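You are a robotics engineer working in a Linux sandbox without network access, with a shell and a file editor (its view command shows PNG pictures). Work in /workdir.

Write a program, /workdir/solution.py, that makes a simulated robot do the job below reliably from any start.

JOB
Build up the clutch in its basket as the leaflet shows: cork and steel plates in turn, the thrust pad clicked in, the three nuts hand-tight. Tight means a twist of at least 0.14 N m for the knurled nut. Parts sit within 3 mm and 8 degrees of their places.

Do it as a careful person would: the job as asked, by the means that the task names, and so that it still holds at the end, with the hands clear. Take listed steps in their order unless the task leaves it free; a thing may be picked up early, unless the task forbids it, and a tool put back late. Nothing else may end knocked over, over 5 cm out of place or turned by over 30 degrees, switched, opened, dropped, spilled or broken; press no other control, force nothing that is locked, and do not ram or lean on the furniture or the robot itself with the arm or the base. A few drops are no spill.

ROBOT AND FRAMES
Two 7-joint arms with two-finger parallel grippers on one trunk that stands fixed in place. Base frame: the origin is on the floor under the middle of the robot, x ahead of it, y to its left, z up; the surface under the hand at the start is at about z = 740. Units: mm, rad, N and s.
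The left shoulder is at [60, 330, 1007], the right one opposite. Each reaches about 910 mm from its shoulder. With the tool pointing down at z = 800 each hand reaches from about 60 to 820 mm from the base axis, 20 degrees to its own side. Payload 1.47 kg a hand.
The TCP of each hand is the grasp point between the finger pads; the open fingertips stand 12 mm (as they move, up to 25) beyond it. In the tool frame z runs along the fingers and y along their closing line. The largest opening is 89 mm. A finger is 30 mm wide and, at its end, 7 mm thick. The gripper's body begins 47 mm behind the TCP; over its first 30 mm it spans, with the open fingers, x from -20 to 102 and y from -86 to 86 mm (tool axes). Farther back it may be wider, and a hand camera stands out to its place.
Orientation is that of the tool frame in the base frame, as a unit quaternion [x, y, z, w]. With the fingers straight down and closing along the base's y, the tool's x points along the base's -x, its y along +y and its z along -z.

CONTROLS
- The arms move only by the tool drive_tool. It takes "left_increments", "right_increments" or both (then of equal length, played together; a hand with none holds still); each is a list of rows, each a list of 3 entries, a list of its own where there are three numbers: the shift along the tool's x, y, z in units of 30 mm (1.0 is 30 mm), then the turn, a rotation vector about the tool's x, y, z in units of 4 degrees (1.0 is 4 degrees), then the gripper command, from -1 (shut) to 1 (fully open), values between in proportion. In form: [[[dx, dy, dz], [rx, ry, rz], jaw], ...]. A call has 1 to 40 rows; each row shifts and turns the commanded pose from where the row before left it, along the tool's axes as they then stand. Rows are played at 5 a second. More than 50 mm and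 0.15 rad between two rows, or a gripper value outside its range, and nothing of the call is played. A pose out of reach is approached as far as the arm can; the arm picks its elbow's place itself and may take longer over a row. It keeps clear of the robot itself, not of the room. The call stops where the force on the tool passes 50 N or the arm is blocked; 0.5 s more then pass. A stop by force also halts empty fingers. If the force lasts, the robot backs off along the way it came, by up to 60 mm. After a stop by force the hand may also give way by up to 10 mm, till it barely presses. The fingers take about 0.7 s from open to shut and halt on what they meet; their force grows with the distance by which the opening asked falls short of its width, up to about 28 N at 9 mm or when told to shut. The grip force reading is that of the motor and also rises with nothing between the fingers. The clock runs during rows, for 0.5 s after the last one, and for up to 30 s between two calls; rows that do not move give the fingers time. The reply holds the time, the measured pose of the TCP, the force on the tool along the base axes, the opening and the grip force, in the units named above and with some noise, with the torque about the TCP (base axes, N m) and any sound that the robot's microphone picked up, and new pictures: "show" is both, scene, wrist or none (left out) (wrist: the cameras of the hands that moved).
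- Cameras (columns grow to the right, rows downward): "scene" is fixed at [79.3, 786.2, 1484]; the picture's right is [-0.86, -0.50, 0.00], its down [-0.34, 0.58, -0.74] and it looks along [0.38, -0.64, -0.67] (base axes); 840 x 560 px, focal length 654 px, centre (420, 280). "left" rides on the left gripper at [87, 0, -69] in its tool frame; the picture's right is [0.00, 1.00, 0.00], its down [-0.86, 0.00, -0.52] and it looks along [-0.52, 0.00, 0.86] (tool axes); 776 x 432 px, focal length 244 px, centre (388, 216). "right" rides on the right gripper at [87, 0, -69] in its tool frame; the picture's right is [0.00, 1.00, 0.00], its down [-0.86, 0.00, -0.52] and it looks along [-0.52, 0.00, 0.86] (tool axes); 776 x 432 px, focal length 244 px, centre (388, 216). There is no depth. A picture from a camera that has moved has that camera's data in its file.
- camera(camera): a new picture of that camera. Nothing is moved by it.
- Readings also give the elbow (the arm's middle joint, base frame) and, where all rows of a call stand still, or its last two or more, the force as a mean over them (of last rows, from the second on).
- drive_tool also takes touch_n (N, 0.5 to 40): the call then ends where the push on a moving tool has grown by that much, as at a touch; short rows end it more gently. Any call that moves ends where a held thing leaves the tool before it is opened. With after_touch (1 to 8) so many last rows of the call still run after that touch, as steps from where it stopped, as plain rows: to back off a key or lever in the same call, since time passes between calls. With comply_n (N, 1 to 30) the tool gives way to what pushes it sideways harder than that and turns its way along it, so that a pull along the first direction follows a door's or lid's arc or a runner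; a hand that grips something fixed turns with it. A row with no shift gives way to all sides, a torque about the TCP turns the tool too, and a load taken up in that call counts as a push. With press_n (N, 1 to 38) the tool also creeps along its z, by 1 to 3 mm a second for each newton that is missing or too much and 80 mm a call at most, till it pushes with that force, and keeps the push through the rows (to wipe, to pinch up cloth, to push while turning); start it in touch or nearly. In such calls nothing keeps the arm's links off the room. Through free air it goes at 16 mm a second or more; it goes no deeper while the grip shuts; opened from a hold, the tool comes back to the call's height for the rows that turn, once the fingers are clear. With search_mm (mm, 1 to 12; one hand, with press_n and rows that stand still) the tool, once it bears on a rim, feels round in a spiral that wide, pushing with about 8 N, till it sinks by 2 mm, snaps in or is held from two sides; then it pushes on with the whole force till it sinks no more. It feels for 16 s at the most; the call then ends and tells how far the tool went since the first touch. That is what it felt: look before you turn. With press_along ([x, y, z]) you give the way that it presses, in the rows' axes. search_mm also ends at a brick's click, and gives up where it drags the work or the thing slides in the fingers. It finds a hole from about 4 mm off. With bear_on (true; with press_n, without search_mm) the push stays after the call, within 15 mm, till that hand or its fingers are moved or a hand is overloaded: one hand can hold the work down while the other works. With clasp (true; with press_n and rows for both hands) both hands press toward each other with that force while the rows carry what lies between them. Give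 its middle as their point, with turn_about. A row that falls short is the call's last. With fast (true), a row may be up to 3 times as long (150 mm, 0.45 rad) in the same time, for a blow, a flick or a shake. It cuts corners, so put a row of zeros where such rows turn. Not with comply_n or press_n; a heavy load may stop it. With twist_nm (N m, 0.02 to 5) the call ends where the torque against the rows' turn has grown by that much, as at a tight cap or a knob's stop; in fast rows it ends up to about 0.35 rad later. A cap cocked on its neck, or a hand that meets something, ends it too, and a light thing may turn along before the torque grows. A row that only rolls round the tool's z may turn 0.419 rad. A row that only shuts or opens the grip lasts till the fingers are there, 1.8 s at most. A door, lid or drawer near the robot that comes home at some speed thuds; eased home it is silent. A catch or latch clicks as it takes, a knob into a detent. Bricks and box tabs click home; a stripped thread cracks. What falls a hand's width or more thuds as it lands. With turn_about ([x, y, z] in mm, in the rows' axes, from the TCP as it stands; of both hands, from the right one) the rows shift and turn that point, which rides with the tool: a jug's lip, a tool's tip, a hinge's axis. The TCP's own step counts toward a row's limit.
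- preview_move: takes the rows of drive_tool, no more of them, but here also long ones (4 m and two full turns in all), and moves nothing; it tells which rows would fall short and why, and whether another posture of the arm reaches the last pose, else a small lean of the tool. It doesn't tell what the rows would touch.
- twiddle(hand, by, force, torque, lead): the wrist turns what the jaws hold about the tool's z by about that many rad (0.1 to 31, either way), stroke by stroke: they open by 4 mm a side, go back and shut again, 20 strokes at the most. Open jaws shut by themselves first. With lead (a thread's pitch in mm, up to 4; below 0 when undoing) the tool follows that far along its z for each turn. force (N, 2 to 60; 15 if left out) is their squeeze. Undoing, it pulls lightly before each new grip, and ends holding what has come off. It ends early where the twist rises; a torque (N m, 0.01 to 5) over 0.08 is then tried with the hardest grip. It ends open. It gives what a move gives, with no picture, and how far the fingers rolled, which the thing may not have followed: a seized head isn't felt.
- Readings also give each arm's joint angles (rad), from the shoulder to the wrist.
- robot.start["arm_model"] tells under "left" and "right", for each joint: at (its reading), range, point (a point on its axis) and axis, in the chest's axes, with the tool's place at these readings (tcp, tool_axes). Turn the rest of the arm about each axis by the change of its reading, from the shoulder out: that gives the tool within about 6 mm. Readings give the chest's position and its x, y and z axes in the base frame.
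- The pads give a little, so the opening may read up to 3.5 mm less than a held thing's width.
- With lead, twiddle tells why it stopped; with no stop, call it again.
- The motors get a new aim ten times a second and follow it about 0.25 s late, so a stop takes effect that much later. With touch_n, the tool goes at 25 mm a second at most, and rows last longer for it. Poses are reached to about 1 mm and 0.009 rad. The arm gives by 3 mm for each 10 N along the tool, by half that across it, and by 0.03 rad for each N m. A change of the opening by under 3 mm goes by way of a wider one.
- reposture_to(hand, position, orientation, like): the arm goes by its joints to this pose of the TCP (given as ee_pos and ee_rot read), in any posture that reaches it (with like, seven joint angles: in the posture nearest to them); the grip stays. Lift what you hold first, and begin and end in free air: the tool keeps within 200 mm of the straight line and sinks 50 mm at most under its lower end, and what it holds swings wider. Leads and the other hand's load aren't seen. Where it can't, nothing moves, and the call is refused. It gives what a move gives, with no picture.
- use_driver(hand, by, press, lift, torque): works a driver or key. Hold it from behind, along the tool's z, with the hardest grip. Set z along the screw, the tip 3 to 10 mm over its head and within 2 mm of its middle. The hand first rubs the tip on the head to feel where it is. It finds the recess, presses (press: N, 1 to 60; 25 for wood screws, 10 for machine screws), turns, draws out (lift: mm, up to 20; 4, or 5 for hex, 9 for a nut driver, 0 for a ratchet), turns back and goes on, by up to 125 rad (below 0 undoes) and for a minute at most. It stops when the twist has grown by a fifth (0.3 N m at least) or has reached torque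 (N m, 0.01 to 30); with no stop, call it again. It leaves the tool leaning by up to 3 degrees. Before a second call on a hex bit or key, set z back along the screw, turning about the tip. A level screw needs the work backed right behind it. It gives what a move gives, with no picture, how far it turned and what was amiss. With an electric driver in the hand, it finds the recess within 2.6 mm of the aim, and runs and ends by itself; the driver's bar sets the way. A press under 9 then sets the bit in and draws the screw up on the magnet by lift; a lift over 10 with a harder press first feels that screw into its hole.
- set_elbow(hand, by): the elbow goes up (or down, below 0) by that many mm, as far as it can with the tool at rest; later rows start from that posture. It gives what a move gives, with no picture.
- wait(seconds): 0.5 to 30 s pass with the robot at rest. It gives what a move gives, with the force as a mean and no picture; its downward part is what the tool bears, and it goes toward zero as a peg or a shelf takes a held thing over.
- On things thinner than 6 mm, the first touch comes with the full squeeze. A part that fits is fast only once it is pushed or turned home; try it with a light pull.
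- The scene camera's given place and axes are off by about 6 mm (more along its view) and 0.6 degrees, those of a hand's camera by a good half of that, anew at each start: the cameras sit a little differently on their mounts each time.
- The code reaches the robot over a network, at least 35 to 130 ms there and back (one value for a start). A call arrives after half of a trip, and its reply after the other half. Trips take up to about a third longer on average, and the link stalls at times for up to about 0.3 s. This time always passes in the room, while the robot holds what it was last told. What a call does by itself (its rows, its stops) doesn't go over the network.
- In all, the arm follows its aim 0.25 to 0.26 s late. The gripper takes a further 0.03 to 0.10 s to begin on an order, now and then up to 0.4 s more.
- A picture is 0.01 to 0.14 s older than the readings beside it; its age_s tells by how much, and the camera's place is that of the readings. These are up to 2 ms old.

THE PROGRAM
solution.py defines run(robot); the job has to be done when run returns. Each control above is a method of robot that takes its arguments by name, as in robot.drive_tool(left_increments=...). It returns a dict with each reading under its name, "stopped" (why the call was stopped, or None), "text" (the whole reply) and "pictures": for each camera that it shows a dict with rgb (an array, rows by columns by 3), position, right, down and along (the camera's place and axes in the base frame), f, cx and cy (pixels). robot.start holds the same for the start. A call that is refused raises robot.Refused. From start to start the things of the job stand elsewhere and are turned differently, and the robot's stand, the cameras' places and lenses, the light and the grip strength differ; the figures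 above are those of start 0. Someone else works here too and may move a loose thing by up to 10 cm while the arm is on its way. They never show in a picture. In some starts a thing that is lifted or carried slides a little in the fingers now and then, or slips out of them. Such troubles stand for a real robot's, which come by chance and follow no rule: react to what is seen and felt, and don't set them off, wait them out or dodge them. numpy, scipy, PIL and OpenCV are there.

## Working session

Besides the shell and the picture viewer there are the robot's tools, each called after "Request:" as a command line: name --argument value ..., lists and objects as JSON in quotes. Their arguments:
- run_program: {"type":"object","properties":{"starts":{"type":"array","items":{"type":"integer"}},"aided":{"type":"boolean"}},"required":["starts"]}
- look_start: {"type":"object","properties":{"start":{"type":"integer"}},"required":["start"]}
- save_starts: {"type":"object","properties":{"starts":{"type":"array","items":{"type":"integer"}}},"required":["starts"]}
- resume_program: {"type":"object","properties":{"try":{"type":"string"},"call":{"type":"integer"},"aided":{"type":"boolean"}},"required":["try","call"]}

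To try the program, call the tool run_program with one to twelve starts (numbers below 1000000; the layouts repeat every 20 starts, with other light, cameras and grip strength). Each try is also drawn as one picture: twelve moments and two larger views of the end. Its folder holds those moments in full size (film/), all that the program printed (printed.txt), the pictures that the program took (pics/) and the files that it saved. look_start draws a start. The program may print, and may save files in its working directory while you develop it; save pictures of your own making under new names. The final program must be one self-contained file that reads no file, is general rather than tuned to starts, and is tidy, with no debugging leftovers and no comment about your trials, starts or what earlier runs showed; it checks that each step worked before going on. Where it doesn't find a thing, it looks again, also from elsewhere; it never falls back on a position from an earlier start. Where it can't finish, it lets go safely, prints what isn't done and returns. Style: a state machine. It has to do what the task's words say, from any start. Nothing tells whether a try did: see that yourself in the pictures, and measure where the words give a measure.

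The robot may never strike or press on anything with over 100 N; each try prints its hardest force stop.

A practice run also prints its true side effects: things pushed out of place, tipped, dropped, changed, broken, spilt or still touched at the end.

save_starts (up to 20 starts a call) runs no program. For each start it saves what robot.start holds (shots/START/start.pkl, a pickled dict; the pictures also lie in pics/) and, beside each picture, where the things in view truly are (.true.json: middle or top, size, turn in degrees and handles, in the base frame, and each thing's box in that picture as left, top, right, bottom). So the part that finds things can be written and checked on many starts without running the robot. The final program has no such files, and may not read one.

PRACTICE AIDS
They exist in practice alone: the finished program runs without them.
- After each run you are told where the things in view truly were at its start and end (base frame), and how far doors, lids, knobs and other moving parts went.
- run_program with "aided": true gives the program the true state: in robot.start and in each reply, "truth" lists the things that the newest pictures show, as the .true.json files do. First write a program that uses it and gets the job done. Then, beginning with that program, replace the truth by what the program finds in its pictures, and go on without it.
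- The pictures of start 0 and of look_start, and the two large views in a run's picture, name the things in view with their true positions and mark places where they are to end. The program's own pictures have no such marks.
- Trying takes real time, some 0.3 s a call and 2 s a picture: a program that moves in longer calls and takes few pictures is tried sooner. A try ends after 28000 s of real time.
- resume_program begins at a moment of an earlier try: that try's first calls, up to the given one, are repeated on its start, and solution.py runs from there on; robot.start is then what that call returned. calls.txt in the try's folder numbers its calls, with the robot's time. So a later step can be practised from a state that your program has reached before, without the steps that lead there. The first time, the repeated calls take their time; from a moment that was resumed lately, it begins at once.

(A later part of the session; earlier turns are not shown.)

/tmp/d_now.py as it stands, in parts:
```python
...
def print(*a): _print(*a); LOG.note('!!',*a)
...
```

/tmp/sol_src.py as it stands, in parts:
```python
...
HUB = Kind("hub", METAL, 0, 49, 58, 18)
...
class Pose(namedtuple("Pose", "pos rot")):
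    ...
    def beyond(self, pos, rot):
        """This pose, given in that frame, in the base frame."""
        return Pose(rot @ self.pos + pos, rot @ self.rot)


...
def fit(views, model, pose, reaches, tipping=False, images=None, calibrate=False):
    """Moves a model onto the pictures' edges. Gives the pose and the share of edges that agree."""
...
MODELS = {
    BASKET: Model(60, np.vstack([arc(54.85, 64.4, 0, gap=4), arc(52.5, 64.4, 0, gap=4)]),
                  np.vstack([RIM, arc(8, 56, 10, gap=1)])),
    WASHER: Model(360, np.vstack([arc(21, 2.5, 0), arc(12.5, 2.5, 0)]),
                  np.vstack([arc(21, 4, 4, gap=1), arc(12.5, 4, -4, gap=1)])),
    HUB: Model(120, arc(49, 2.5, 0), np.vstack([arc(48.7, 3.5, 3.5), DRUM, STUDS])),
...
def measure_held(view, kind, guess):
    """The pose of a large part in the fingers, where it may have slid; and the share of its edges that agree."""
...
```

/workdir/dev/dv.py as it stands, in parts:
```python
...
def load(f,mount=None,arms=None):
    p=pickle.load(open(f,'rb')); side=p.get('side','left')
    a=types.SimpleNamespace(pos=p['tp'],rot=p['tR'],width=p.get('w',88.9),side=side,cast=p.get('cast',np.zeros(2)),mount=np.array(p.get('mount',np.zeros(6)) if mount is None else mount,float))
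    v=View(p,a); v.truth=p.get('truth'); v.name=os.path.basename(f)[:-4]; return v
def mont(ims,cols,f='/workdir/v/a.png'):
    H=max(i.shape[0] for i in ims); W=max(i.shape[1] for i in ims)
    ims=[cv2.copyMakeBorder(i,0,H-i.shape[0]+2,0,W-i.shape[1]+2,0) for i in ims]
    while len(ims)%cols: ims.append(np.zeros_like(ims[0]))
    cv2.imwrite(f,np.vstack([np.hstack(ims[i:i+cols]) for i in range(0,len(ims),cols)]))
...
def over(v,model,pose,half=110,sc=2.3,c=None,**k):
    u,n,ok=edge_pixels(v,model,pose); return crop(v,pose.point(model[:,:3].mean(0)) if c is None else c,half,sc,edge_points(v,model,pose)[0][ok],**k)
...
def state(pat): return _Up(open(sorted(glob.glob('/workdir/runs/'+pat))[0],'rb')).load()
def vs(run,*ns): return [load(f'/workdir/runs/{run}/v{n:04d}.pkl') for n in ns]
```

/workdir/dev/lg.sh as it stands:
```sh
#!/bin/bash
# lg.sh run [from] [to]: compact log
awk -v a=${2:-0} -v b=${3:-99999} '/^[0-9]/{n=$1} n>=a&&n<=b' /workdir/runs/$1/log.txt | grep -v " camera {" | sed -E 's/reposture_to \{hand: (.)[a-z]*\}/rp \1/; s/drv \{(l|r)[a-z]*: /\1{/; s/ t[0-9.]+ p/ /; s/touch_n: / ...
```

```bash
cd /workdir/dev; n=$(grep -m1 "== screw_on step 14" ../runs/022_start46/log.txt | sed -E 's/.*call ([0-9]+).*/\1/'); W=250 ./lg.sh 022_start46 $((n-3)) $((n+70))
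```

```text
184 l{1} [500.2,140.6,881.1] [154.7,0.1,0.2] f[0.9,0.1,0.7] w18.7
185 l{1} [501.0,141.9,881.0] [154.8,0.0,0.2] f[-0.8,0.4,-1.0] w18.7
186 l{1} [501.2,140.9,880.9] [154.7,0.1,0.2] f[0.7,-0.5,-0.2] w18.7
# == seat step 14 
187 l{2,T4} [500.8,141.3,873.1] [154.7,0.1,0.2] f[-0.9,0.7,-0.4] w18.7 | stopped in row 2 (left hand): TOUCH
# == screw_on step 14 
188 l{1} [500.5,141.2,873.1] [154.8,0.1,0.1] f[1.7,0.3,1.8] w18.7
189 l{7,twist_nm: 0.2} [500.5,141.0,872.6] [1.9,0.2,0.1] f[0.4,1.0,3.4] w18.7 tq[0.0,-0.03,0.04] j7 -2.665
190 l{1} [501.2,141.1,871.3] [1.9,0.2,0.1] f[-0.1,0.2,0.9] w24.8
191 l{1} [501.3,142.1,865.2] [2.1,0.2,0.1] f[-0.5,-0.3,0.0] w24.8
192 l{1} [500.6,140.5,865.2] [2.1,0.2,0.1] f[0.5,0.6,0.0] w24.8
193 l{14} [500.4,141.0,864.6] [-50.6,-0.1,-0.2] f[-0.1,0.6,0.1] w24.8
194 l{1} [500.9,141.2,864.8] [-50.7,0.0,-0.1] f[0.6,0.3,0.6] w18.9
195 l{1} [500.9,141.1,864.8] [-50.7,0.0,-0.1] f[-0.6,0.5,1.7] w18.9
196 l{14,twist_nm: 0.2} [500.7,141.0,864.0] [4.1,-0.2,0.1] f[0.3,1.3,0.8] w18.9 tq[0.03,0.0,-0.02] j7 -2.623
197 l{1} [500.7,141.0,864.1] [4.2,-0.2,0.1] f[0.4,0.7,-0.1] w24.2
198 l{1} [500.8,140.9,865.0] [4.2,-0.2,0.1] f[-0.6,-0.4,0.4] w24.2
199 l{14} [501.1,140.9,865.0] [-50.8,-0.3,0.0] f[0.5,0.3,0.0] w24.2
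200 l{1} [501.0,140.8,864.8] [-50.9,-0.2,-0.1] f[0.0,0.4,0.5] w18.2
201 l{1} [500.8,140.8,864.8] [-50.9,-0.3,0.1] f[1.3,0.8,1.2] w18.2
202 l{14,twist_nm: 0.2} [501.2,140.8,864.3] [3.6,0.0,0.1] f[0.4,0.9,0.3] w18.2 tq[0.03,-0.03,0.02] j7 -2.635
203 l{1} [501.2,140.8,864.3] [3.6,0.0,0.1] f[0.1,0.3,-0.7] w24.4
204 l{1} [501.2,140.8,864.3] [3.6,0.0,0.1] f[-0.1,0.3,0.1] w24.4
205 l{1} [499.9,140.7,866.3] [3.6,0.0,0.1] f[-0.5,-0.6,-0.1] w24.4
206 l{1} [500.4,140.9,865.9] [3.6,0.0,0.1] f[0.3,0.4,-0.1] w24.4
207 l{14} [500.8,141.0,865.3] [-50.6,-0.2,0.2] f[-0.5,0.2,-0.1] w24.4
208 l{1} [500.7,140.9,865.3] [-50.7,-0.2,0.2] f[0.7,0.2,-0.1] w18.0
209 l{1} [500.7,140.9,865.2] [-50.7,-0.2,0.2] f[-1.0,0.4,2.1] w18.0
210 l{14,twist_nm: 0.2} [500.5,141.2,864.7] [3.2,-0.1,0.0] f[0.1,0.2,3.1] w18.0 tq[0.03,0.0,0.06] j7 -2.63
211 l{1} [500.8,141.0,863.7] [3.7,-0.1,-0.1] f[-0.4,-0.4,0.3] w24.4
212 l{1} [500.9,141.0,864.7] [3.7,-0.1,0.0] f[0.8,-0.5,0.1] w24.4
213 l{14} [500.6,140.9,865.1] [-50.9,-0.2,-0.2] f[0.3,-0.6,-0.1] w24.4
214 l{1} [500.6,141.0,865.2] [-51.5,0.1,0.0] f[0.6,-0.3,0.0] w19.1
215 l{1} [500.6,141.1,865.1] [-51.5,0.1,0.0] f[0.3,0.1,2.7] w19.1
216 l{14,twist_nm: 0.2} [500.9,141.3,864.3] [4.0,0.1,-0.1] f[-0.4,-0.5,0.0] w19.1 tq[-0.01,-0.02,0.01] j7 -2.623
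217 l{1} [500.9,141.2,864.4] [4.1,0.1,-0.1] f[-0.1,0.1,0.4] w24.7
218 l{1} [500.7,141.5,865.5] [4.1,0.1,-0.1] f[0.1,0.8,1.0] w24.7
219 l{1} [500.6,141.5,865.4] [4.1,0.1,-0.1] f[0.0,0.8,-0.9] w24.7
220 l{1} [501.0,140.1,865.5] [4.0,0.1,-0.1] f[-0.3,0.4,0.0] w24.7
221 l{14} [500.8,140.2,865.7] [-51.2,-0.1,0.2] f[-0.7,0.1,0.4] w24.7
222 l{1} [500.8,140.1,865.7] [-51.3,-0.1,0.0] f[0.9,0.6,0.0] w18.7
223 l{1} [500.9,140.2,865.6] [-51.3,-0.1,0.0] f[0.1,-0.1,3.2] w18.7
224 l{14,twist_nm: 0.2} [501.3,140.7,864.7] [3.2,0.0,0.2] f[2.1,2.3,2.3] w18.7 tq[0.05,0.01,0.02] j7 -2.63
225 l{1} [500.7,139.3,863.6] [3.2,0.0,0.2] f[0.1,0.6,0.4] w24.7
226 l{1} [501.4,139.7,865.4] [3.2,0.0,0.2] f[0.2,-0.2,0.1] w24.7
227 l{1} [500.1,141.2,865.9] [3.2,0.0,0.2] f[-0.2,0.0,0.2] w24.7
228 l{14} [499.4,141.0,865.1] [-51.3,-0.1,0.0] f[-0.3,0.3,-0.5] w24.7
229 l{1} [499.8,141.4,865.1] [-51.3,0.0,-0.1] f[0.2,0.1,-0.7] w19.0
230 l{1} [499.8,141.4,865.1] [-51.4,0.0,-0.1] f[-0.1,0.2,-0.5] w19.0
231 l{14,twist_nm: 0.2} [500.2,141.1,864.1] [3.6,0.1,0.1] f[-0.3,-0.1,0.5] w19.0 tq[-0.01,0.0,0.01] j7 -2.634
232 l{1} [500.1,141.3,864.0] [3.6,0.1,-0.1] f[0.5,-0.5,0.0] w24.6
233 l{1} [501.2,141.5,865.3] [3.6,0.1,-0.1] f[-0.3,-0.5,-0.6] w24.6
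234 l{1} [499.4,141.2,864.9] [3.6,0.1,-0.1] f[0.5,-0.4,0.6] w24.6
235 l{1} [500.8,141.7,865.1] [3.6,0.1,-0.1] f[-0.3,-0.3,0.3] w24.6
236 l{14} [499.8,141.2,865.5] [-50.6,-0.1,0.2] f[-0.6,-0.4,-0.5] w24.6
237 l{1} [499.8,141.1,865.5] [-50.7,-0.1,0.2] f[0.6,-0.5,1.0] w18.6
238 l{1} [499.9,141.2,865.4] [-50.8,-0.1,0.0] f[-0.8,1.5,2.4] w18.6
239 l{14,twist_nm: 0.2} [499.7,140.9,864.4] [106.6,-0.4,0.3] f[-0.1,0.7,0.4] w18.6 tq[0.0,0.05,-0.01] j7 -0.848 | stopped in row 10 (left hand): the torque grew by the amount asked; the commanded pose is now the measured one
240 rp l [499.7,141.0,864.4] [106.7,-0.3,0.2] f[0.0,-0.6,0.2] w18.6
241 l{1} [499.7,141.0,864.4] [106.7,-0.3,0.2] f[0.4,-0.7,0.2] w24.7
242 l{1} [501.7,142.0,865.4] [106.7,-0.3,0.2] f[-1.0,0.1,0.5] w24.7
243 l{1} [500.3,140.9,866.4] [106.7,-0.3,0.2] f[0.3,-0.2,0.7] w24.7
244 l{1} [500.4,140.5,865.8] [106.7,-0.3,0.2] f[-0.6,-0.6,0.2] w24.7
245 l{3} [499.9,139.7,865.4] [155.2,0.1,0.3] f[-0.3,-0.2,0.4] w24.7
246 l{1} [500.3,140.6,865.5] [155.0,0.0,0.2] f[0.1,1.4,-0.2] w18.7
247 l{1} [500.4,140.7,865.4] [155.0,0.1,0.3] f[0.0,0.7,2.3] w18.7
248 l{26,twist_nm: 0.2} [499.9,141.1,865.0] [132.1,-0.2,-0.2] f[-0.9,0.2,1.5] w18.7 tq[0.0,0.0,0.0] j7 -0.403 | stopped in row 6 (left hand): the torque grew by the amount asked; the commanded pose is now the measured one
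249 rp l [499.8,141.1,865.1] [132.1,-0.2,-0.2] f[-0.6,-0.8,-0.3] w18.7
250 l{1} [499.8,141.1,865.1] [132.1,-0.2,-0.2] f[0.2,0.1,0.8] w24.3
251 l{4} [500.0,140.3,890.1] [132.1,-0.1,-0.2] f[0.8,0.5,0.4] w24.3
# == inspect step 14 
252 l{1} [500.1,140.3,889.9] [132.1,-0.2,-0.2] f[-0.6,-0.5,0.3] w88.4
253 rp l [516.2,153.3,888.7] [64.7,-0.1,0.1] f[-0.2,-0.2,0.4] w88.4
255 rp l [484.7,87.6,888.4] [-115.3,0.1,-0.1] f[0.4,-0.1,0.1] w88.4
# follow True [500.1, 120.3, 752.5] yaw 29.8 tilt 0.0 [500.4, 120.4, 789.4] yaw 32.5 tilt 0.1
# nut_height 83.38
# == choose step 15 
# == examine step 15 
257 l{1} [485.0,87.8,888.3] [-115.3,0.1,-0.1] f[-0.1,0.3,-0.2] w88.4
```

```bash
cd /workdir/dev; n=$(grep -m1 "== carry step 0" ../runs/022_start53/log.txt | sed -E 's/.*call ([0-9]+).*/\1/'); m=$(grep -m1 "== choose step 14\|== choose step 2" ../runs/022_start53/log.txt | sed -E 's/.*call ([0-9]+).*/\1/'); W=220 ./lg.sh 022_start53 $((n-12)) $((m+1)) | grep -v " rp "; grep "twist_nm" ../runs/022_start46/log.txt | grep stopped | cut -c1-170; grep nut_height ../runs/022_start46/log.txt
```

```text
# == grasp step 0 cost 0.1 ready True grounded False
90 l{1} [559.2,169.8,810.5] [-89.2,0.2,-0.1] f[0.5,0.5,-1.3] w54.6
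91 l{5,T3.0} [559.0,169.0,789.0] [-89.2,0.1,-0.1] f[0.0,0.3,0.0] w54.6
92 l{1} [558.7,168.9,788.9] [-89.2,0.2,-0.1] f[-0.4,0.0,-0.4] w54.6
93 l{1} [558.3,169.9,789.0] [-89.2,0.1,-0.1] f[0.0,-0.1,0.1] w54.6
94 l{2,T3.0} [557.4,170.9,781.1] [-89.2,0.2,-0.2] f[0.5,-0.3,0.4] w54.6
95 l{1} [557.7,170.8,781.6] [-89.2,0.2,-0.1] f[-0.1,-1.2,-0.9] w54.6
96 l{1} [558.3,170.1,780.2] [-89.2,0.2,-0.1] f[-1.1,-0.7,-0.3] w54.6
97 l{2} [558.2,170.4,780.1] [-89.2,0.2,-0.1] f[1.0,0.4,0.4] w42.0
# grasp-pic
99 l{2} [558.8,169.4,788.4] [-89.2,0.1,-0.1] f[-0.6,0.3,-1.0] w42.0
100 l{3} [558.3,169.5,819.9] [-89.2,0.2,-0.1] f[0.0,-0.5,-0.3] w42.0
# == carry step 0 
101 l{2} [557.5,168.5,858.2] [-89.2,0.2,-0.2] f[0.3,1.0,-1.3] w42.0
# == sight_in step 0 
# measure_held thrust washer [-0.11,0.14,-0.49] [-0.18,0.46,-0.03] 0.96
# == lower step 0 
104 l{1} [501.5,69.3,884.8] [150.5,-0.2,-0.4] f[0.4,0.8,-0.4] w42.0
105 l{13,T3.0} [501.5,70.1,822.1] [150.5,-0.2,-0.4] f[0.3,-0.4,0.1] w42.0
106 l{1} [501.5,70.1,822.4] [150.5,-0.2,-0.4] f[-0.3,0.1,-0.5] w42.0
107 l{1} [500.7,69.6,822.1] [150.5,-0.2,-0.4] f[-0.3,0.0,-0.1] w42.0
# == seat step 0 
108 l{4,T4} [500.9,69.8,810.4] [150.5,-0.2,-0.3] f[0.1,0.7,0.0] w42.0 | stopped in row 4 (left hand): TOUCH
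109 l{3} [500.2,70.3,810.4] [150.5,-0.1,-0.3] f[-0.8,0.2,-0.9] w49.2
110 l{2} [500.4,69.8,816.3] [150.5,-0.1,-0.3] f[-0.1,0.0,-0.2] w49.2
111 l{5} [500.0,70.9,888.2] [150.5,-0.1,-0.3] f[-0.7,1.1,-0.4] w49.2
# == inspect step 0 
112 l{1} [500.1,70.8,888.2] [150.5,-0.1,-0.3] f[-0.5,0.7,-0.4] w88.6
# follow True [500.0, 69.6, 751.9] yaw 29.9 tilt 0.0 None
# == choose step 1 
# == examine step 1 
117 l{1} [519.0,100.9,888.0] [59.5,0.1,0.1] f[-0.6,0.1,-0.4] w88.6
119 l{1} [382.8,79.2,833.3] [18.1,0.0,0.2] f[0.1,-0.8,0.0] w88.6
# measure_large hub [348.2, 69.5, 751.4] yaw 50.0 tilt 0.0 0.79
# == approach step 1 
125 l{1} [343.2,34.1,860.6] [-102.3,0.2,0.0] f[-0.3,0.5,0.1] w88.6
127 l{2} [349.4,70.2,813.0] [170.0,0.0,0.0] f[-0.1,0.9,0.5] w88.6
# == grasp step 1 cost 0.0 ready True grounded False
129 l{1} [349.1,70.2,812.9] [170.0,0.0,0.1] f[0.1,-0.8,-0.1] w80.6
130 l{3,T3.0} [349.3,69.8,798.3] [170.0,0.0,0.1] f[0.0,1.0,0.3] w80.6
131 l{1} [349.2,69.9,798.2] [170.0,0.0,0.1] f[0.3,-0.2,-1.8] w80.6
132 l{4,T3.0} [348.2,69.9,782.1] [170.0,0.0,0.0] f[-0.3,-0.5,0.4] w80.6
133 l{1} [348.3,69.9,782.4] [170.0,0.0,0.1] f[0.5,0.1,0.4] w80.6
134 l{2} [348.3,69.7,782.4] [170.0,0.0,-0.1] f[-0.6,1.3,2.4] w67.9
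# grasp-pic
136 l{2} [348.5,69.8,790.8] [170.0,0.1,0.0] f[-0.5,-0.2,-2.0] w67.9
137 l{3} [347.6,70.2,821.3] [170.0,0.1,0.0] f[-0.4,0.7,-1.5] w67.9
# == carry step 1 
138 l{3} [348.6,70.3,890.3] [170.0,0.1,0.1] f[-0.4,-0.3,-2.2] w67.9
# == sight_in step 1 
# measure_held hub [-0.96,0.17,1.62] [-0.2,-3.4,-0.01] 0.46
# == lower step 1 
141 l{1} [500.0,70.4,894.5] [150.2,3.3,-0.2] f[-0.2,-0.2,-0.9] w67.9
142 l{9,T3.0} [500.1,70.4,851.1] [150.1,3.1,-0.2] f[-0.7,-0.1,-2.8] w67.9
143 l{1} [500.4,70.3,851.6] [150.1,3.3,-0.2] f[-0.8,0.1,-1.3] w67.9
144 l{1} [499.3,69.6,850.8] [150.1,3.1,-0.2] f[0.5,0.6,-1.3] w67.9
145 l{1} [499.4,69.7,850.9] [150.1,3.1,-0.2] f[0.6,0.3,-1.6] w67.9
146 l{1} [499.0,70.4,851.4] [150.2,3.3,-0.2] f[0.4,0.9,-2.1] w67.9
147 l{2,T3.0} [498.1,70.5,842.1] [150.1,3.1,-0.2] f[0.5,-0.1,-2.8] w67.9
148 l{1} [498.2,70.5,842.4] [150.1,3.3,-0.2] f[0.5,-0.7,-2.2] w67.9
149 l{1} [498.9,71.1,841.9] [150.2,3.1,-0.2] f[-0.8,0.3,-1.4] w67.9
150 l{1} [499.6,70.1,842.4] [150.1,3.3,-0.2] f[-1.0,1.1,-1.1] w67.9
# == seat step 1 
151 l{5,T4} [499.7,70.3,826.2] [150.1,3.4,-0.2] f[2.6,-0.1,-2.4] w67.9 | stopped in row 5 (left hand): TOUCH
152 l{2,T6} [500.0,70.2,825.3] [150.1,3.3,-0.2] f[0.3,-0.4,-2.4] w67.9 | stopped in row 2 (left hand): TOUCH
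153 l{2,press_n: 10,,search_mm: 3} [499.8,70.2,824.7] [149.6,4.6,-0.2] f[0.6,-0.4,0.9] w67.9 | the left tool went since the first touch: [-0.2, 0.1, -0.7] | stopped in row 2 (left hand): it sank and bears again, or is he
155 l{40,press_n: 8,,} [501.5,69.3,820.3] [148.9,4.8,0.1] f[0.4,-0.6,5.4] w67.9
157 l{3} [501.3,69.4,820.2] [148.8,4.9,0.2] f[-0.6,0.8,-0.6] w73.6
158 l{2} [502.3,69.6,826.7] [148.8,4.9,0.2] f[-0.4,-0.4,-0.1] w74.4
159 l{5} [500.7,70.3,887.9] [148.8,4.9,0.2] f[0.3,-0.1,-0.7] w74.4
# == inspect step 1 
160 l{1} [500.9,70.2,888.1] [148.8,4.9,0.2] f[0.9,0.1,0.1] w89.0
# follow True [500.1, 69.6, 751.9] yaw 29.9 tilt 0.0 [500.2, 69.5, 789.1] yaw 31.2 tilt 1.6
# == choose step 14 
# == examine step 14 
239 drv {left: 14,twist_nm: 0.2} t318.8 p[499.7,140.9,864.4] ypr[106.6,-0.4,0.3] f[-0.1,0.7,0.4] w18.6 tq[0.0,0.05,-0.01] j7 -0.848 | stopped in row 10 (left hand): the t
248 drv {left: 26,twist_nm: 0.2} t327.8 p[499.9,141.1,865.0] ypr[132.1,-0.2,-0.2] f[-0.9,0.2,1.5] w18.7 tq[0.0,0.0,0.0] j7 -0.403 | stopped in row 6 (left hand): the torq
381 drv {left: 14,twist_nm: 0.2} t507.3 p[481.8,109.1,864.5] ypr[98.3,-0.1,0.1] f[1.4,-0.8,0.3] w18.8 tq[-0.02,-0.07,-0.06] j7 -0.93 | stopped in row 10 (left hand): the 
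389 drv {left: 26,twist_nm: 0.2} t517.6 p[481.8,108.0,864.8] ypr[99.5,0.0,-0.2] f[0.1,-1.1,-0.3] w18.9 tq[-0.02,-0.05,-0.05] j7 -0.906 | stopped in row 11 (left hand): th
480 drv {left: 14,twist_nm: 0.2} t649.6 p[518.7,111.0,864.6] ypr[73.7,0.1,0.1] f[1.0,1.0,-0.3] w19.0 tq[-0.01,-0.01,-0.04] j7 -1.363 | stopped in row 12 (left hand): the 
489 drv {left: 26,twist_nm: 0.2} t658.5 p[518.3,109.9,865.4] ypr[136.4,-0.1,0.0] f[1.1,-0.5,0.9] w18.8 tq[0.05,-0.03,0.01] j7 -0.291 | stopped in row 4 (left hand): the t
# nut_height 83.38
# nut_height 83.8
# nut_height 84.12
```

```bash
cd /workdir/dev; for s in 45 46 43 65 66 73 85; do echo "--- $s"; W=200 ./lg.sh 022_start$s | awk '/== seat step [01]/{p=1} /== inspect/{p=0} p' | grep "T4\|T6\|press_n\|=="; grep "follow" ../runs/022_start$s/log.txt | head -2; done
```

```text
--- 45
# == seat step 0 
115 l{4,T4} [551.6,68.2,822.7] [154.5,-0.8,0.4] f[0.3,-0.3,-1.5] w41.5 | stopped in row 2 (left hand): TOUCH
116 l{4,T6} [552.3,68.0,821.1] [154.5,-0.8,0.4] f[0.2,0.9,-0.4] w41.5 | stopped in row 3 (left hand): TOUCH
117 l{2,press_n: 10,,search_mm: 3} [549.9,70.7,811.2] [154.5,-0.5,0.4] f[0.6,0.2,-0.6] w41.5 | the left tool went since the first touch: [-2.0, 2.5, -6.4] | stopped in row 2 (left hand): it sank and b
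119 l{40,press_n: 8,,} [551.4,70.7,810.0] [154.0,-0.1,0.2] f[-2.2,1.0,8.1] w41.5
# == seat step 1 
161 l{5,T4} [550.1,69.9,820.0] [149.9,0.1,-0.4] f[0.9,0.3,-0.3] w67.7
# follow True [550.6, 69.8, 752.6] yaw 29.9 tilt 0.0 None
# follow True [550.6, 69.7, 752.6] yaw 29.8 tilt 0.0 [550.9, 69.5, 789.8] yaw 29.7 tilt 0.2
--- 46
# == seat step 0 
107 l{4,T4} [500.4,120.6,810.1] [155.0,-0.3,0.1] f[-1.0,0.2,0.0] w42.0 | stopped in row 4 (left hand): TOUCH
# == seat step 1 
149 l{5,T4} [500.9,119.5,821.1] [149.9,0.4,-0.5] f[-0.3,0.8,0.4] w67.9 | stopped in row 5 (left hand): TOUCH
# == seat step 14 
187 l{2,T4} [500.8,141.3,873.1] [154.7,0.1,0.2] f[-0.9,0.7,-0.4] w18.7 | stopped in row 2 (left hand): TOUCH
# == screw_on step 14 
# == seat step 15 
331 l{2,T4} [482.2,109.1,874.0] [149.7,0.2,-0.3] f[0.1,0.9,-0.1] w18.9 | stopped in row 2 (left hand): TOUCH
# == screw_on step 15 
# == seat step 16 
425 l{2,T4} [518.5,110.1,874.0] [150.1,0.4,0.1] f[1.8,-0.6,1.3] w18.7
# == screw_on step 16 
# follow True [500.0, 120.4, 752.5] yaw 29.8 tilt 0.0 None
# follow True [500.3, 120.4, 752.5] yaw 29.9 tilt 0.0 [500.7, 120.1, 789.3] yaw 29.6 tilt 0.1
--- 43
# == seat step 0 
111 l{4,T4} [500.0,70.3,810.1] [150.3,-0.1,0.3] f[0.8,-0.4,0.7] w42.1 | stopped in row 4 (left hand): TOUCH
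# == seat step 1 
152 l{5,T4} [500.1,69.9,820.8] [149.6,1.0,-0.4] f[0.3,-0.7,-0.6] w67.9 | stopped in row 5 (left hand): TOUCH
# follow True [500.3, 69.8, 752.5] yaw 29.8 tilt 0.0 None
# follow True [500.1, 69.8, 752.5] yaw 29.8 tilt 0.0 [500.4, 69.5, 789.3] yaw 29.6 tilt 0.3
--- 65
# == seat step 0 
111 l{3,T4} [550.8,69.3,810.6] [154.5,-0.6,-0.8] f[-0.3,1.3,0.0] w41.6 | stopped in row 3 (left hand): TOUCH
# == seat step 1 
147 l{7,T4} [549.4,70.3,820.1] [149.8,0.8,-0.8] f[1.1,-0.1,-2.0] w67.8 | stopped in row 7 (left hand): TOUCH
# follow True [550.7, 70.6, 752.1] yaw 29.9 tilt 0.0 None
# follow True [550.6, 70.8, 752.1] yaw 29.9 tilt 0.0 [550.6, 70.8, 789.0] yaw 29.8 tilt 0.2
--- 66
# == seat step 0 
106 l{4,T4} [501.1,120.5,811.3] [149.7,-0.4,0.8] f[-0.5,-0.2,-1.1] w41.6 | stopped in row 4 (left hand): TOUCH
107 l{1,T6} [501.2,120.5,811.2] [149.7,-0.4,0.8] f[0.3,-0.3,0.0] w41.6 | stopped in row 1 (left hand): TOUCH
108 l{2,press_n: 10,,search_mm: 3} [499.2,120.7,810.2] [149.4,0.1,0.1] f[0.0,1.0,8.0] w41.4 | the left tool went since the first touch: [-2.0, 0.6, -0.9]
# == seat step 1 
150 l{5,T4} [500.0,120.3,819.6] [150.3,0.2,0.2] f[-0.2,0.1,-1.1] w68.0 | stopped in row 5 (left hand): TOUCH
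# follow True [499.7, 120.1, 752.0] yaw 30.3 tilt 0.0 None
# follow True [499.8, 120.1, 752.0] yaw 30.2 tilt 0.0 [499.8, 120.1, 789.4] yaw 30.5 tilt 0.2
--- 73
# == seat step 0 
109 l{4,T4} [500.8,71.0,810.4] [145.0,0.0,-0.1] f[-0.4,-0.1,0.8] w42.2 | stopped in row 4 (left hand): TOUCH
# == seat step 1 
149 l{5,T4} [500.0,70.6,824.4] [150.3,0.0,0.6] f[-0.3,-0.7,0.3] w68.0 | stopped in row 5 (left hand): TOUCH
150 l{2,T6} [500.0,70.5,824.1] [150.3,0.0,0.6] f[-1.0,0.2,0.5] w68.0 | stopped in row 2 (left hand): TOUCH
151 l{2,press_n: 10,,search_mm: 3} [499.8,69.9,820.1] [150.6,0.6,0.1] f[0.0,-0.2,-0.3] w68.0 | the left tool went since the first touch: [0.1, -0.6, -4.0] | stopped in row 2 (left hand): it sank and b
# follow True [499.1, 70.0, 752.4] yaw 30.2 tilt 0.0 None
# follow True [499.3, 69.9, 752.4] yaw 30.2 tilt 0.0 [499.5, 69.6, 789.3] yaw 30.1 tilt 0.8
--- 85
# == seat step 0 
108 l{4,T4} [550.3,70.4,811.2] [154.9,-0.3,-0.3] f[-0.1,-0.2,-0.5] w41.7 | stopped in row 4 (left hand): TOUCH
# == seat step 1 
153 l{5,T4} [549.6,70.3,820.3] [150.5,0.5,-0.4] f[-0.6,0.9,-0.5] w68.3 | stopped in row 5 (left hand): TOUCH
# follow True [549.6, 71.0, 752.7] yaw 30.2 tilt 0.0 None
# follow True [549.6, 71.1, 752.7] yaw 30.1 tilt 0.0 [549.7, 70.9, 789.8] yaw 30.2 tilt 0.1
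```

```bash
cd /workdir/dev; n=$(grep -m1 "== carry step 0" ../runs/022_start45/log.txt | sed -E 's/.*call ([0-9]+).*/\1/'); W=200 ./lg.sh 022_start45 $((n-22)) $((n+16)) | grep -v " rp "; grep -h "measure_held hub\|measure_held thrust" ../runs/02[12]_start*/log.txt | sort | cut -c16-; grep -h calibrate ../runs/022*/log.txt | grep -v "=="
```

```text
# measure_large thrust washer [608.7, 169.9, 760.6] yaw -17.9 tilt 0.0 0.87
# == approach step 0 
90 l{2} [608.5,170.1,812.9] [87.1,0.1,-0.1] f[-0.1,0.2,-0.6] w88.9
# == grasp step 0 cost 0.4 ready True grounded False
92 l{1} [608.5,170.1,813.0] [87.1,0.1,-0.1] f[0.8,0.5,0.6] w54.8
93 l{5,T3.0} [609.2,169.0,790.9] [87.1,0.1,-0.1] f[0.5,-0.2,-0.1] w54.8
94 l{1} [608.1,169.3,811.0] [87.1,0.1,-0.1] f[-0.5,0.1,-0.2] w54.8
95 l{1} [608.4,169.3,811.4] [87.1,0.1,-0.1] f[-0.5,-0.1,-0.3] w88.9
# == approach step 0 
96 l{2} [609.0,168.8,860.1] [87.1,0.1,-0.1] f[0.6,-0.7,-0.9] w88.9
98 l{2} [608.8,168.8,810.2] [-92.9,0.0,0.0] f[-0.2,0.1,0.1] w88.9
# == grasp step 0 cost 0.4 ready True grounded False
100 l{1} [608.8,168.8,810.5] [-92.9,0.0,0.0] f[-0.8,-0.4,-0.6] w54.6
101 l{5,T3.0} [608.6,169.3,790.5] [-92.9,0.0,0.0] f[0.2,-0.1,0.6] w54.6
102 l{1} [608.4,169.4,790.5] [-92.9,0.0,0.0] f[-0.1,-0.4,-0.3] w54.6
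103 l{2,T3.0} [608.6,169.4,782.5] [-92.9,0.0,0.0] f[0.8,-0.3,0.7] w54.6
104 l{1} [608.6,169.4,782.6] [-92.9,0.0,0.0] f[0.3,0.2,0.5] w54.6
105 l{1} [607.9,170.3,781.6] [-92.9,0.0,0.0] f[0.4,-0.5,0.2] w54.6
106 l{2} [607.6,170.3,781.3] [-92.9,0.0,0.0] f[-0.2,-0.6,0.0] w41.9
# grasp-pic
108 l{2} [608.7,170.8,789.3] [-92.9,0.0,0.0] f[-0.9,0.0,0.0] w41.9
109 l{3} [607.9,170.3,820.8] [-92.9,0.0,0.0] f[-0.1,0.0,-0.5] w41.9
# == carry step 0 
110 l{2} [608.9,171.8,858.0] [-92.9,0.0,-0.2] f[-0.1,0.2,-0.7] w41.9
# == sight_in step 0 
# measure_held thrust washer [-0.09,0.02,-0.34] [0.44,0.82,-0.08] 0.95
# == lower step 0 
113 l{1} [551.1,69.4,886.2] [154.5,-0.8,0.4] f[-0.1,0.1,-0.1] w41.9
114 l{13,T3.0} [551.2,68.0,824.7] [154.5,-0.8,0.4] f[0.1,-0.4,-0.5] w41.9
# == seat step 0 
115 l{4,T4} [551.6,68.2,822.7] [154.5,-0.8,0.4] f[0.3,-0.3,-1.5] w41.5 | stopped in row 2 (left hand): TOUCH
116 l{4,T6} [552.3,68.0,821.1] [154.5,-0.8,0.4] f[0.2,0.9,-0.4] w41.5 | stopped in row 3 (left hand): TOUCH
117 l{2,press_n: 10,,search_mm: 3} [549.9,70.7,811.2] [154.5,-0.5,0.4] f[0.6,0.2,-0.6] w41.5 | the left tool went since the first touch: [-2.0, 2.5, -6.4] | stopped in row 2 (left hand): it sank and b
119 l{40,press_n: 8,,} [551.4,70.7,810.0] [154.0,-0.1,0.2] f[-2.2,1.0,8.1] w41.5
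121 l{3} [551.1,70.8,810.0] [154.0,-0.1,0.1] f[0.2,0.0,-0.7] w49.2
122 l{2} [551.0,70.8,816.4] [154.0,0.0,0.1] f[0.5,-0.2,0.4] w49.2
123 l{5} [550.6,70.3,889.9] [154.0,0.0,0.1] f[-0.6,-0.7,-0.1] w49.2
# == inspect step 0 
124 l{1} [550.7,70.2,890.0] [154.0,-0.1,0.1] f[0.2,0.5,0.1] w89.0
hub [-0.03,-0.42,-0.13] [0.54,-0.53,-0.06] 0.7
hub [-0.04,0.05,0.46] [-0.72,-0.81,0.17] 0.67
hub [-0.06,-0.03,-0.29] [0.49,-0.42,0.18] 0.66
hub [-0.13,-0.32,0.51] [0.16,-0.35,-0.15] 0.55
hub [-0.16,0.13,-0.0] [0.21,-0.32,0.0] 0.71
hub [-0.24,0.13,0.63] [-0.25,-0.63,0.18] 0.68
hub [-0.29,0.11,0.35] [-0.4,-0.45,0.15] 0.66
hub [-0.32,0.5,0.35] [-0.4,0.13,0.09] 0.62
hub [-0.96,0.17,1.62] [-0.2,-3.4,-0.01] 0.46
hub [0.06,0.07,-0.11] [-0.11,-0.2,0.02] 0.67
hub [0.09,0.08,0.29] [-0.37,-0.56,0.05] 0.64
hub [0.1,0.1,0.18] [-0.33,-0.72,-0.14] 0.65
hub [0.14,0.23,-0.07] [-0.32,-0.03,0.04] 0.66
hub [0.16,-0.0,-0.65] [0.44,-0.24,0.02] 0.61
hub [0.2,0.01,-0.4] [-0.09,-0.12,0.25] 0.62
hub [0.28,-0.17,-0.32] [0.18,0.16,-0.18] 0.59
hub [0.31,-0.29,-0.25] [0.14,-0.46,-0.08] 0.67
hub [0.48,0.12,0.3] [0.53,-0.13,0.1] 0.6
hub [1.09,-0.07,-0.47] [-0.3,-0.18,0.05] 0.58
thrust washer [-0.03,-0.03,-0.29] [0.17,0.34,-0.04] 0.98
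thrust washer [-0.08,-0.17,-0.17] [-1.66,-0.09,0.53] 0.94
thrust washer [-0.09,0.02,-0.34] [0.44,0.82,-0.08] 0.95
thrust washer [-0.11,0.14,-0.49] [-0.18,0.46,-0.03] 0.96
thrust washer [-0.22,0.03,-0.26] [0.42,0.4,-0.13] 0.96
thrust washer [-0.28,-0.14,1.33] [-1.01,-0.71,-0.51] 0.97
thrust washer [-0.31,0.13,-0.26] [-0.19,0.74,0.28] 1.0
thrust washer [-0.33,-0.17,0.12] [0.1,0.3,-0.03] 0.98
thrust washer [-0.34,0.15,-0.4] [0.98,-0.11,0.06] 0.97
thrust washer [-0.37,0.02,-0.48] [-0.29,0.58,-0.28] 0.98
thrust washer [-0.45,0.08,0.9] [-0.54,0.44,-0.13] 0.96
thrust washer [-0.6,0.25,0.12] [-0.01,0.08,-0.31] 0.96
thrust washer [-0.69,0.02,0.23] [0.72,0.38,-0.34] 0.97
thrust washer [-0.81,-0.01,0.14] [0.67,-0.17,-0.57] 0.99
thrust washer [-0.91,0.02,0.98] [-0.17,-0.08,0.01] 0.98
thrust washer [-0.95,0.03,0.37] [0.68,0.3,-0.12] 0.97
thrust washer [-1.45,-0.21,1.77] [0.41,0.17,-0.52] 0.96
thrust washer [-1.47,-0.07,2.1] [-0.68,-0.75,-0.68] 0.89
thrust washer [-1.56,0.41,1.85] [-0.34,0.09,-0.01] 0.94
thrust washer [0.08,-0.06,-0.92] [-0.92,0.67,-0.41] 0.92
# calibrate True [-4.63,-1.74,-3.21,-0.37,0.55,-0.24]
# calibrate True [-1.24,1.33,-1.82,0.32,-0.31,-0.13]
# calibrate True [-0.04,-3.72,1.83,-0.54,0.14,-0.21]
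# calibrate True [-3.18,-3.33,7.66,-0.02,-0.08,-0.03]
# calibrate True [0.42,5.26,-0.24,-0.03,0.01,-0.19]
# calibrate True [-1.55,1.68,3.15,-0.38,-0.22,0.27]
# calibrate True [1.7,0.43,-2.07,0.23,0.06,-0.06]
# calibrate True [-1.63,0.8,-5.25,-0.1,0.4,0.15]
# calibrate True [-3.03,-4.34,3.41,0.09,0.12,0.31]
# calibrate True [-3.87,-0.61,4.12,-0.28,-0.03,0.45]
# calibrate True [-2.41,4.96,-4.47,-0.05,0.33,-0.23]
# calibrate True [-2.82,2.98,3.55,0.19,0.3,-0.2]
# calibrate True [-3.06,1.57,-0.32,-0.34,0.09,0.52]
# calibrate True [-3.5,-2.21,3.1,-0.21,-0.02,-0.05]
# calibrate True [1.51,-3.47,7.68,0.03,-0.1,0.05]
# calibrate True [-0.06,-2.06,-3.01,0.08,-0.19,-0.25]
```

```bash
cd /workdir/dev; python3 - <<'P'
from dv import *
run='022_start53'
j=state(f'{run}/st*_sight_in.pk'); import glob
f=sorted(glob.glob(f'/workdir/runs/{run}/st*_sight_in.pk'))[1]; n=int(f.split('/st')[-1][:4]); j=state(f.split('runs/')[1])
v,=vs(run,n+1); p=pickle.load(open(f'/workdir/runs/{run}/v{n+1:04d}.pkl','rb')); v.tool_pos=p['tp']
g=j.held.beyond(v.tool_pos,v.tool_rot); ps,sh=measure_held(v,HUB,g); print(g.pos,g.tilt,ps.pos,ps.tilt,sh)
f0=fit([v],MODELS[HUB].edges,g,(4,2,1.5)); print(f0[0].pos,f0[1])
print([t for t in v.truth if 'hub' in t['name']])
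mont([over(v,MODELS[HUB].edges,g,130,2.6),over(v,MODELS[HUB].edges,ps,130,2.6)],2)
P
```

```text
[499.7  69.5 864.3] 0.1750150779939653 [498.8   69.84 862.68] 3.2584299458053194 0.46123260437375746
[498.98  69.85 863.33] 0.39263803680981596
[{'name': 'clutch hub', 'centre': [500.0, 70.0, 891.0], 'size': [98.0, 98.0, 58.0], 'yaw': -90.0, 'tilt': 0, 'foot_top_z': [862.0, 920.0]}]
```

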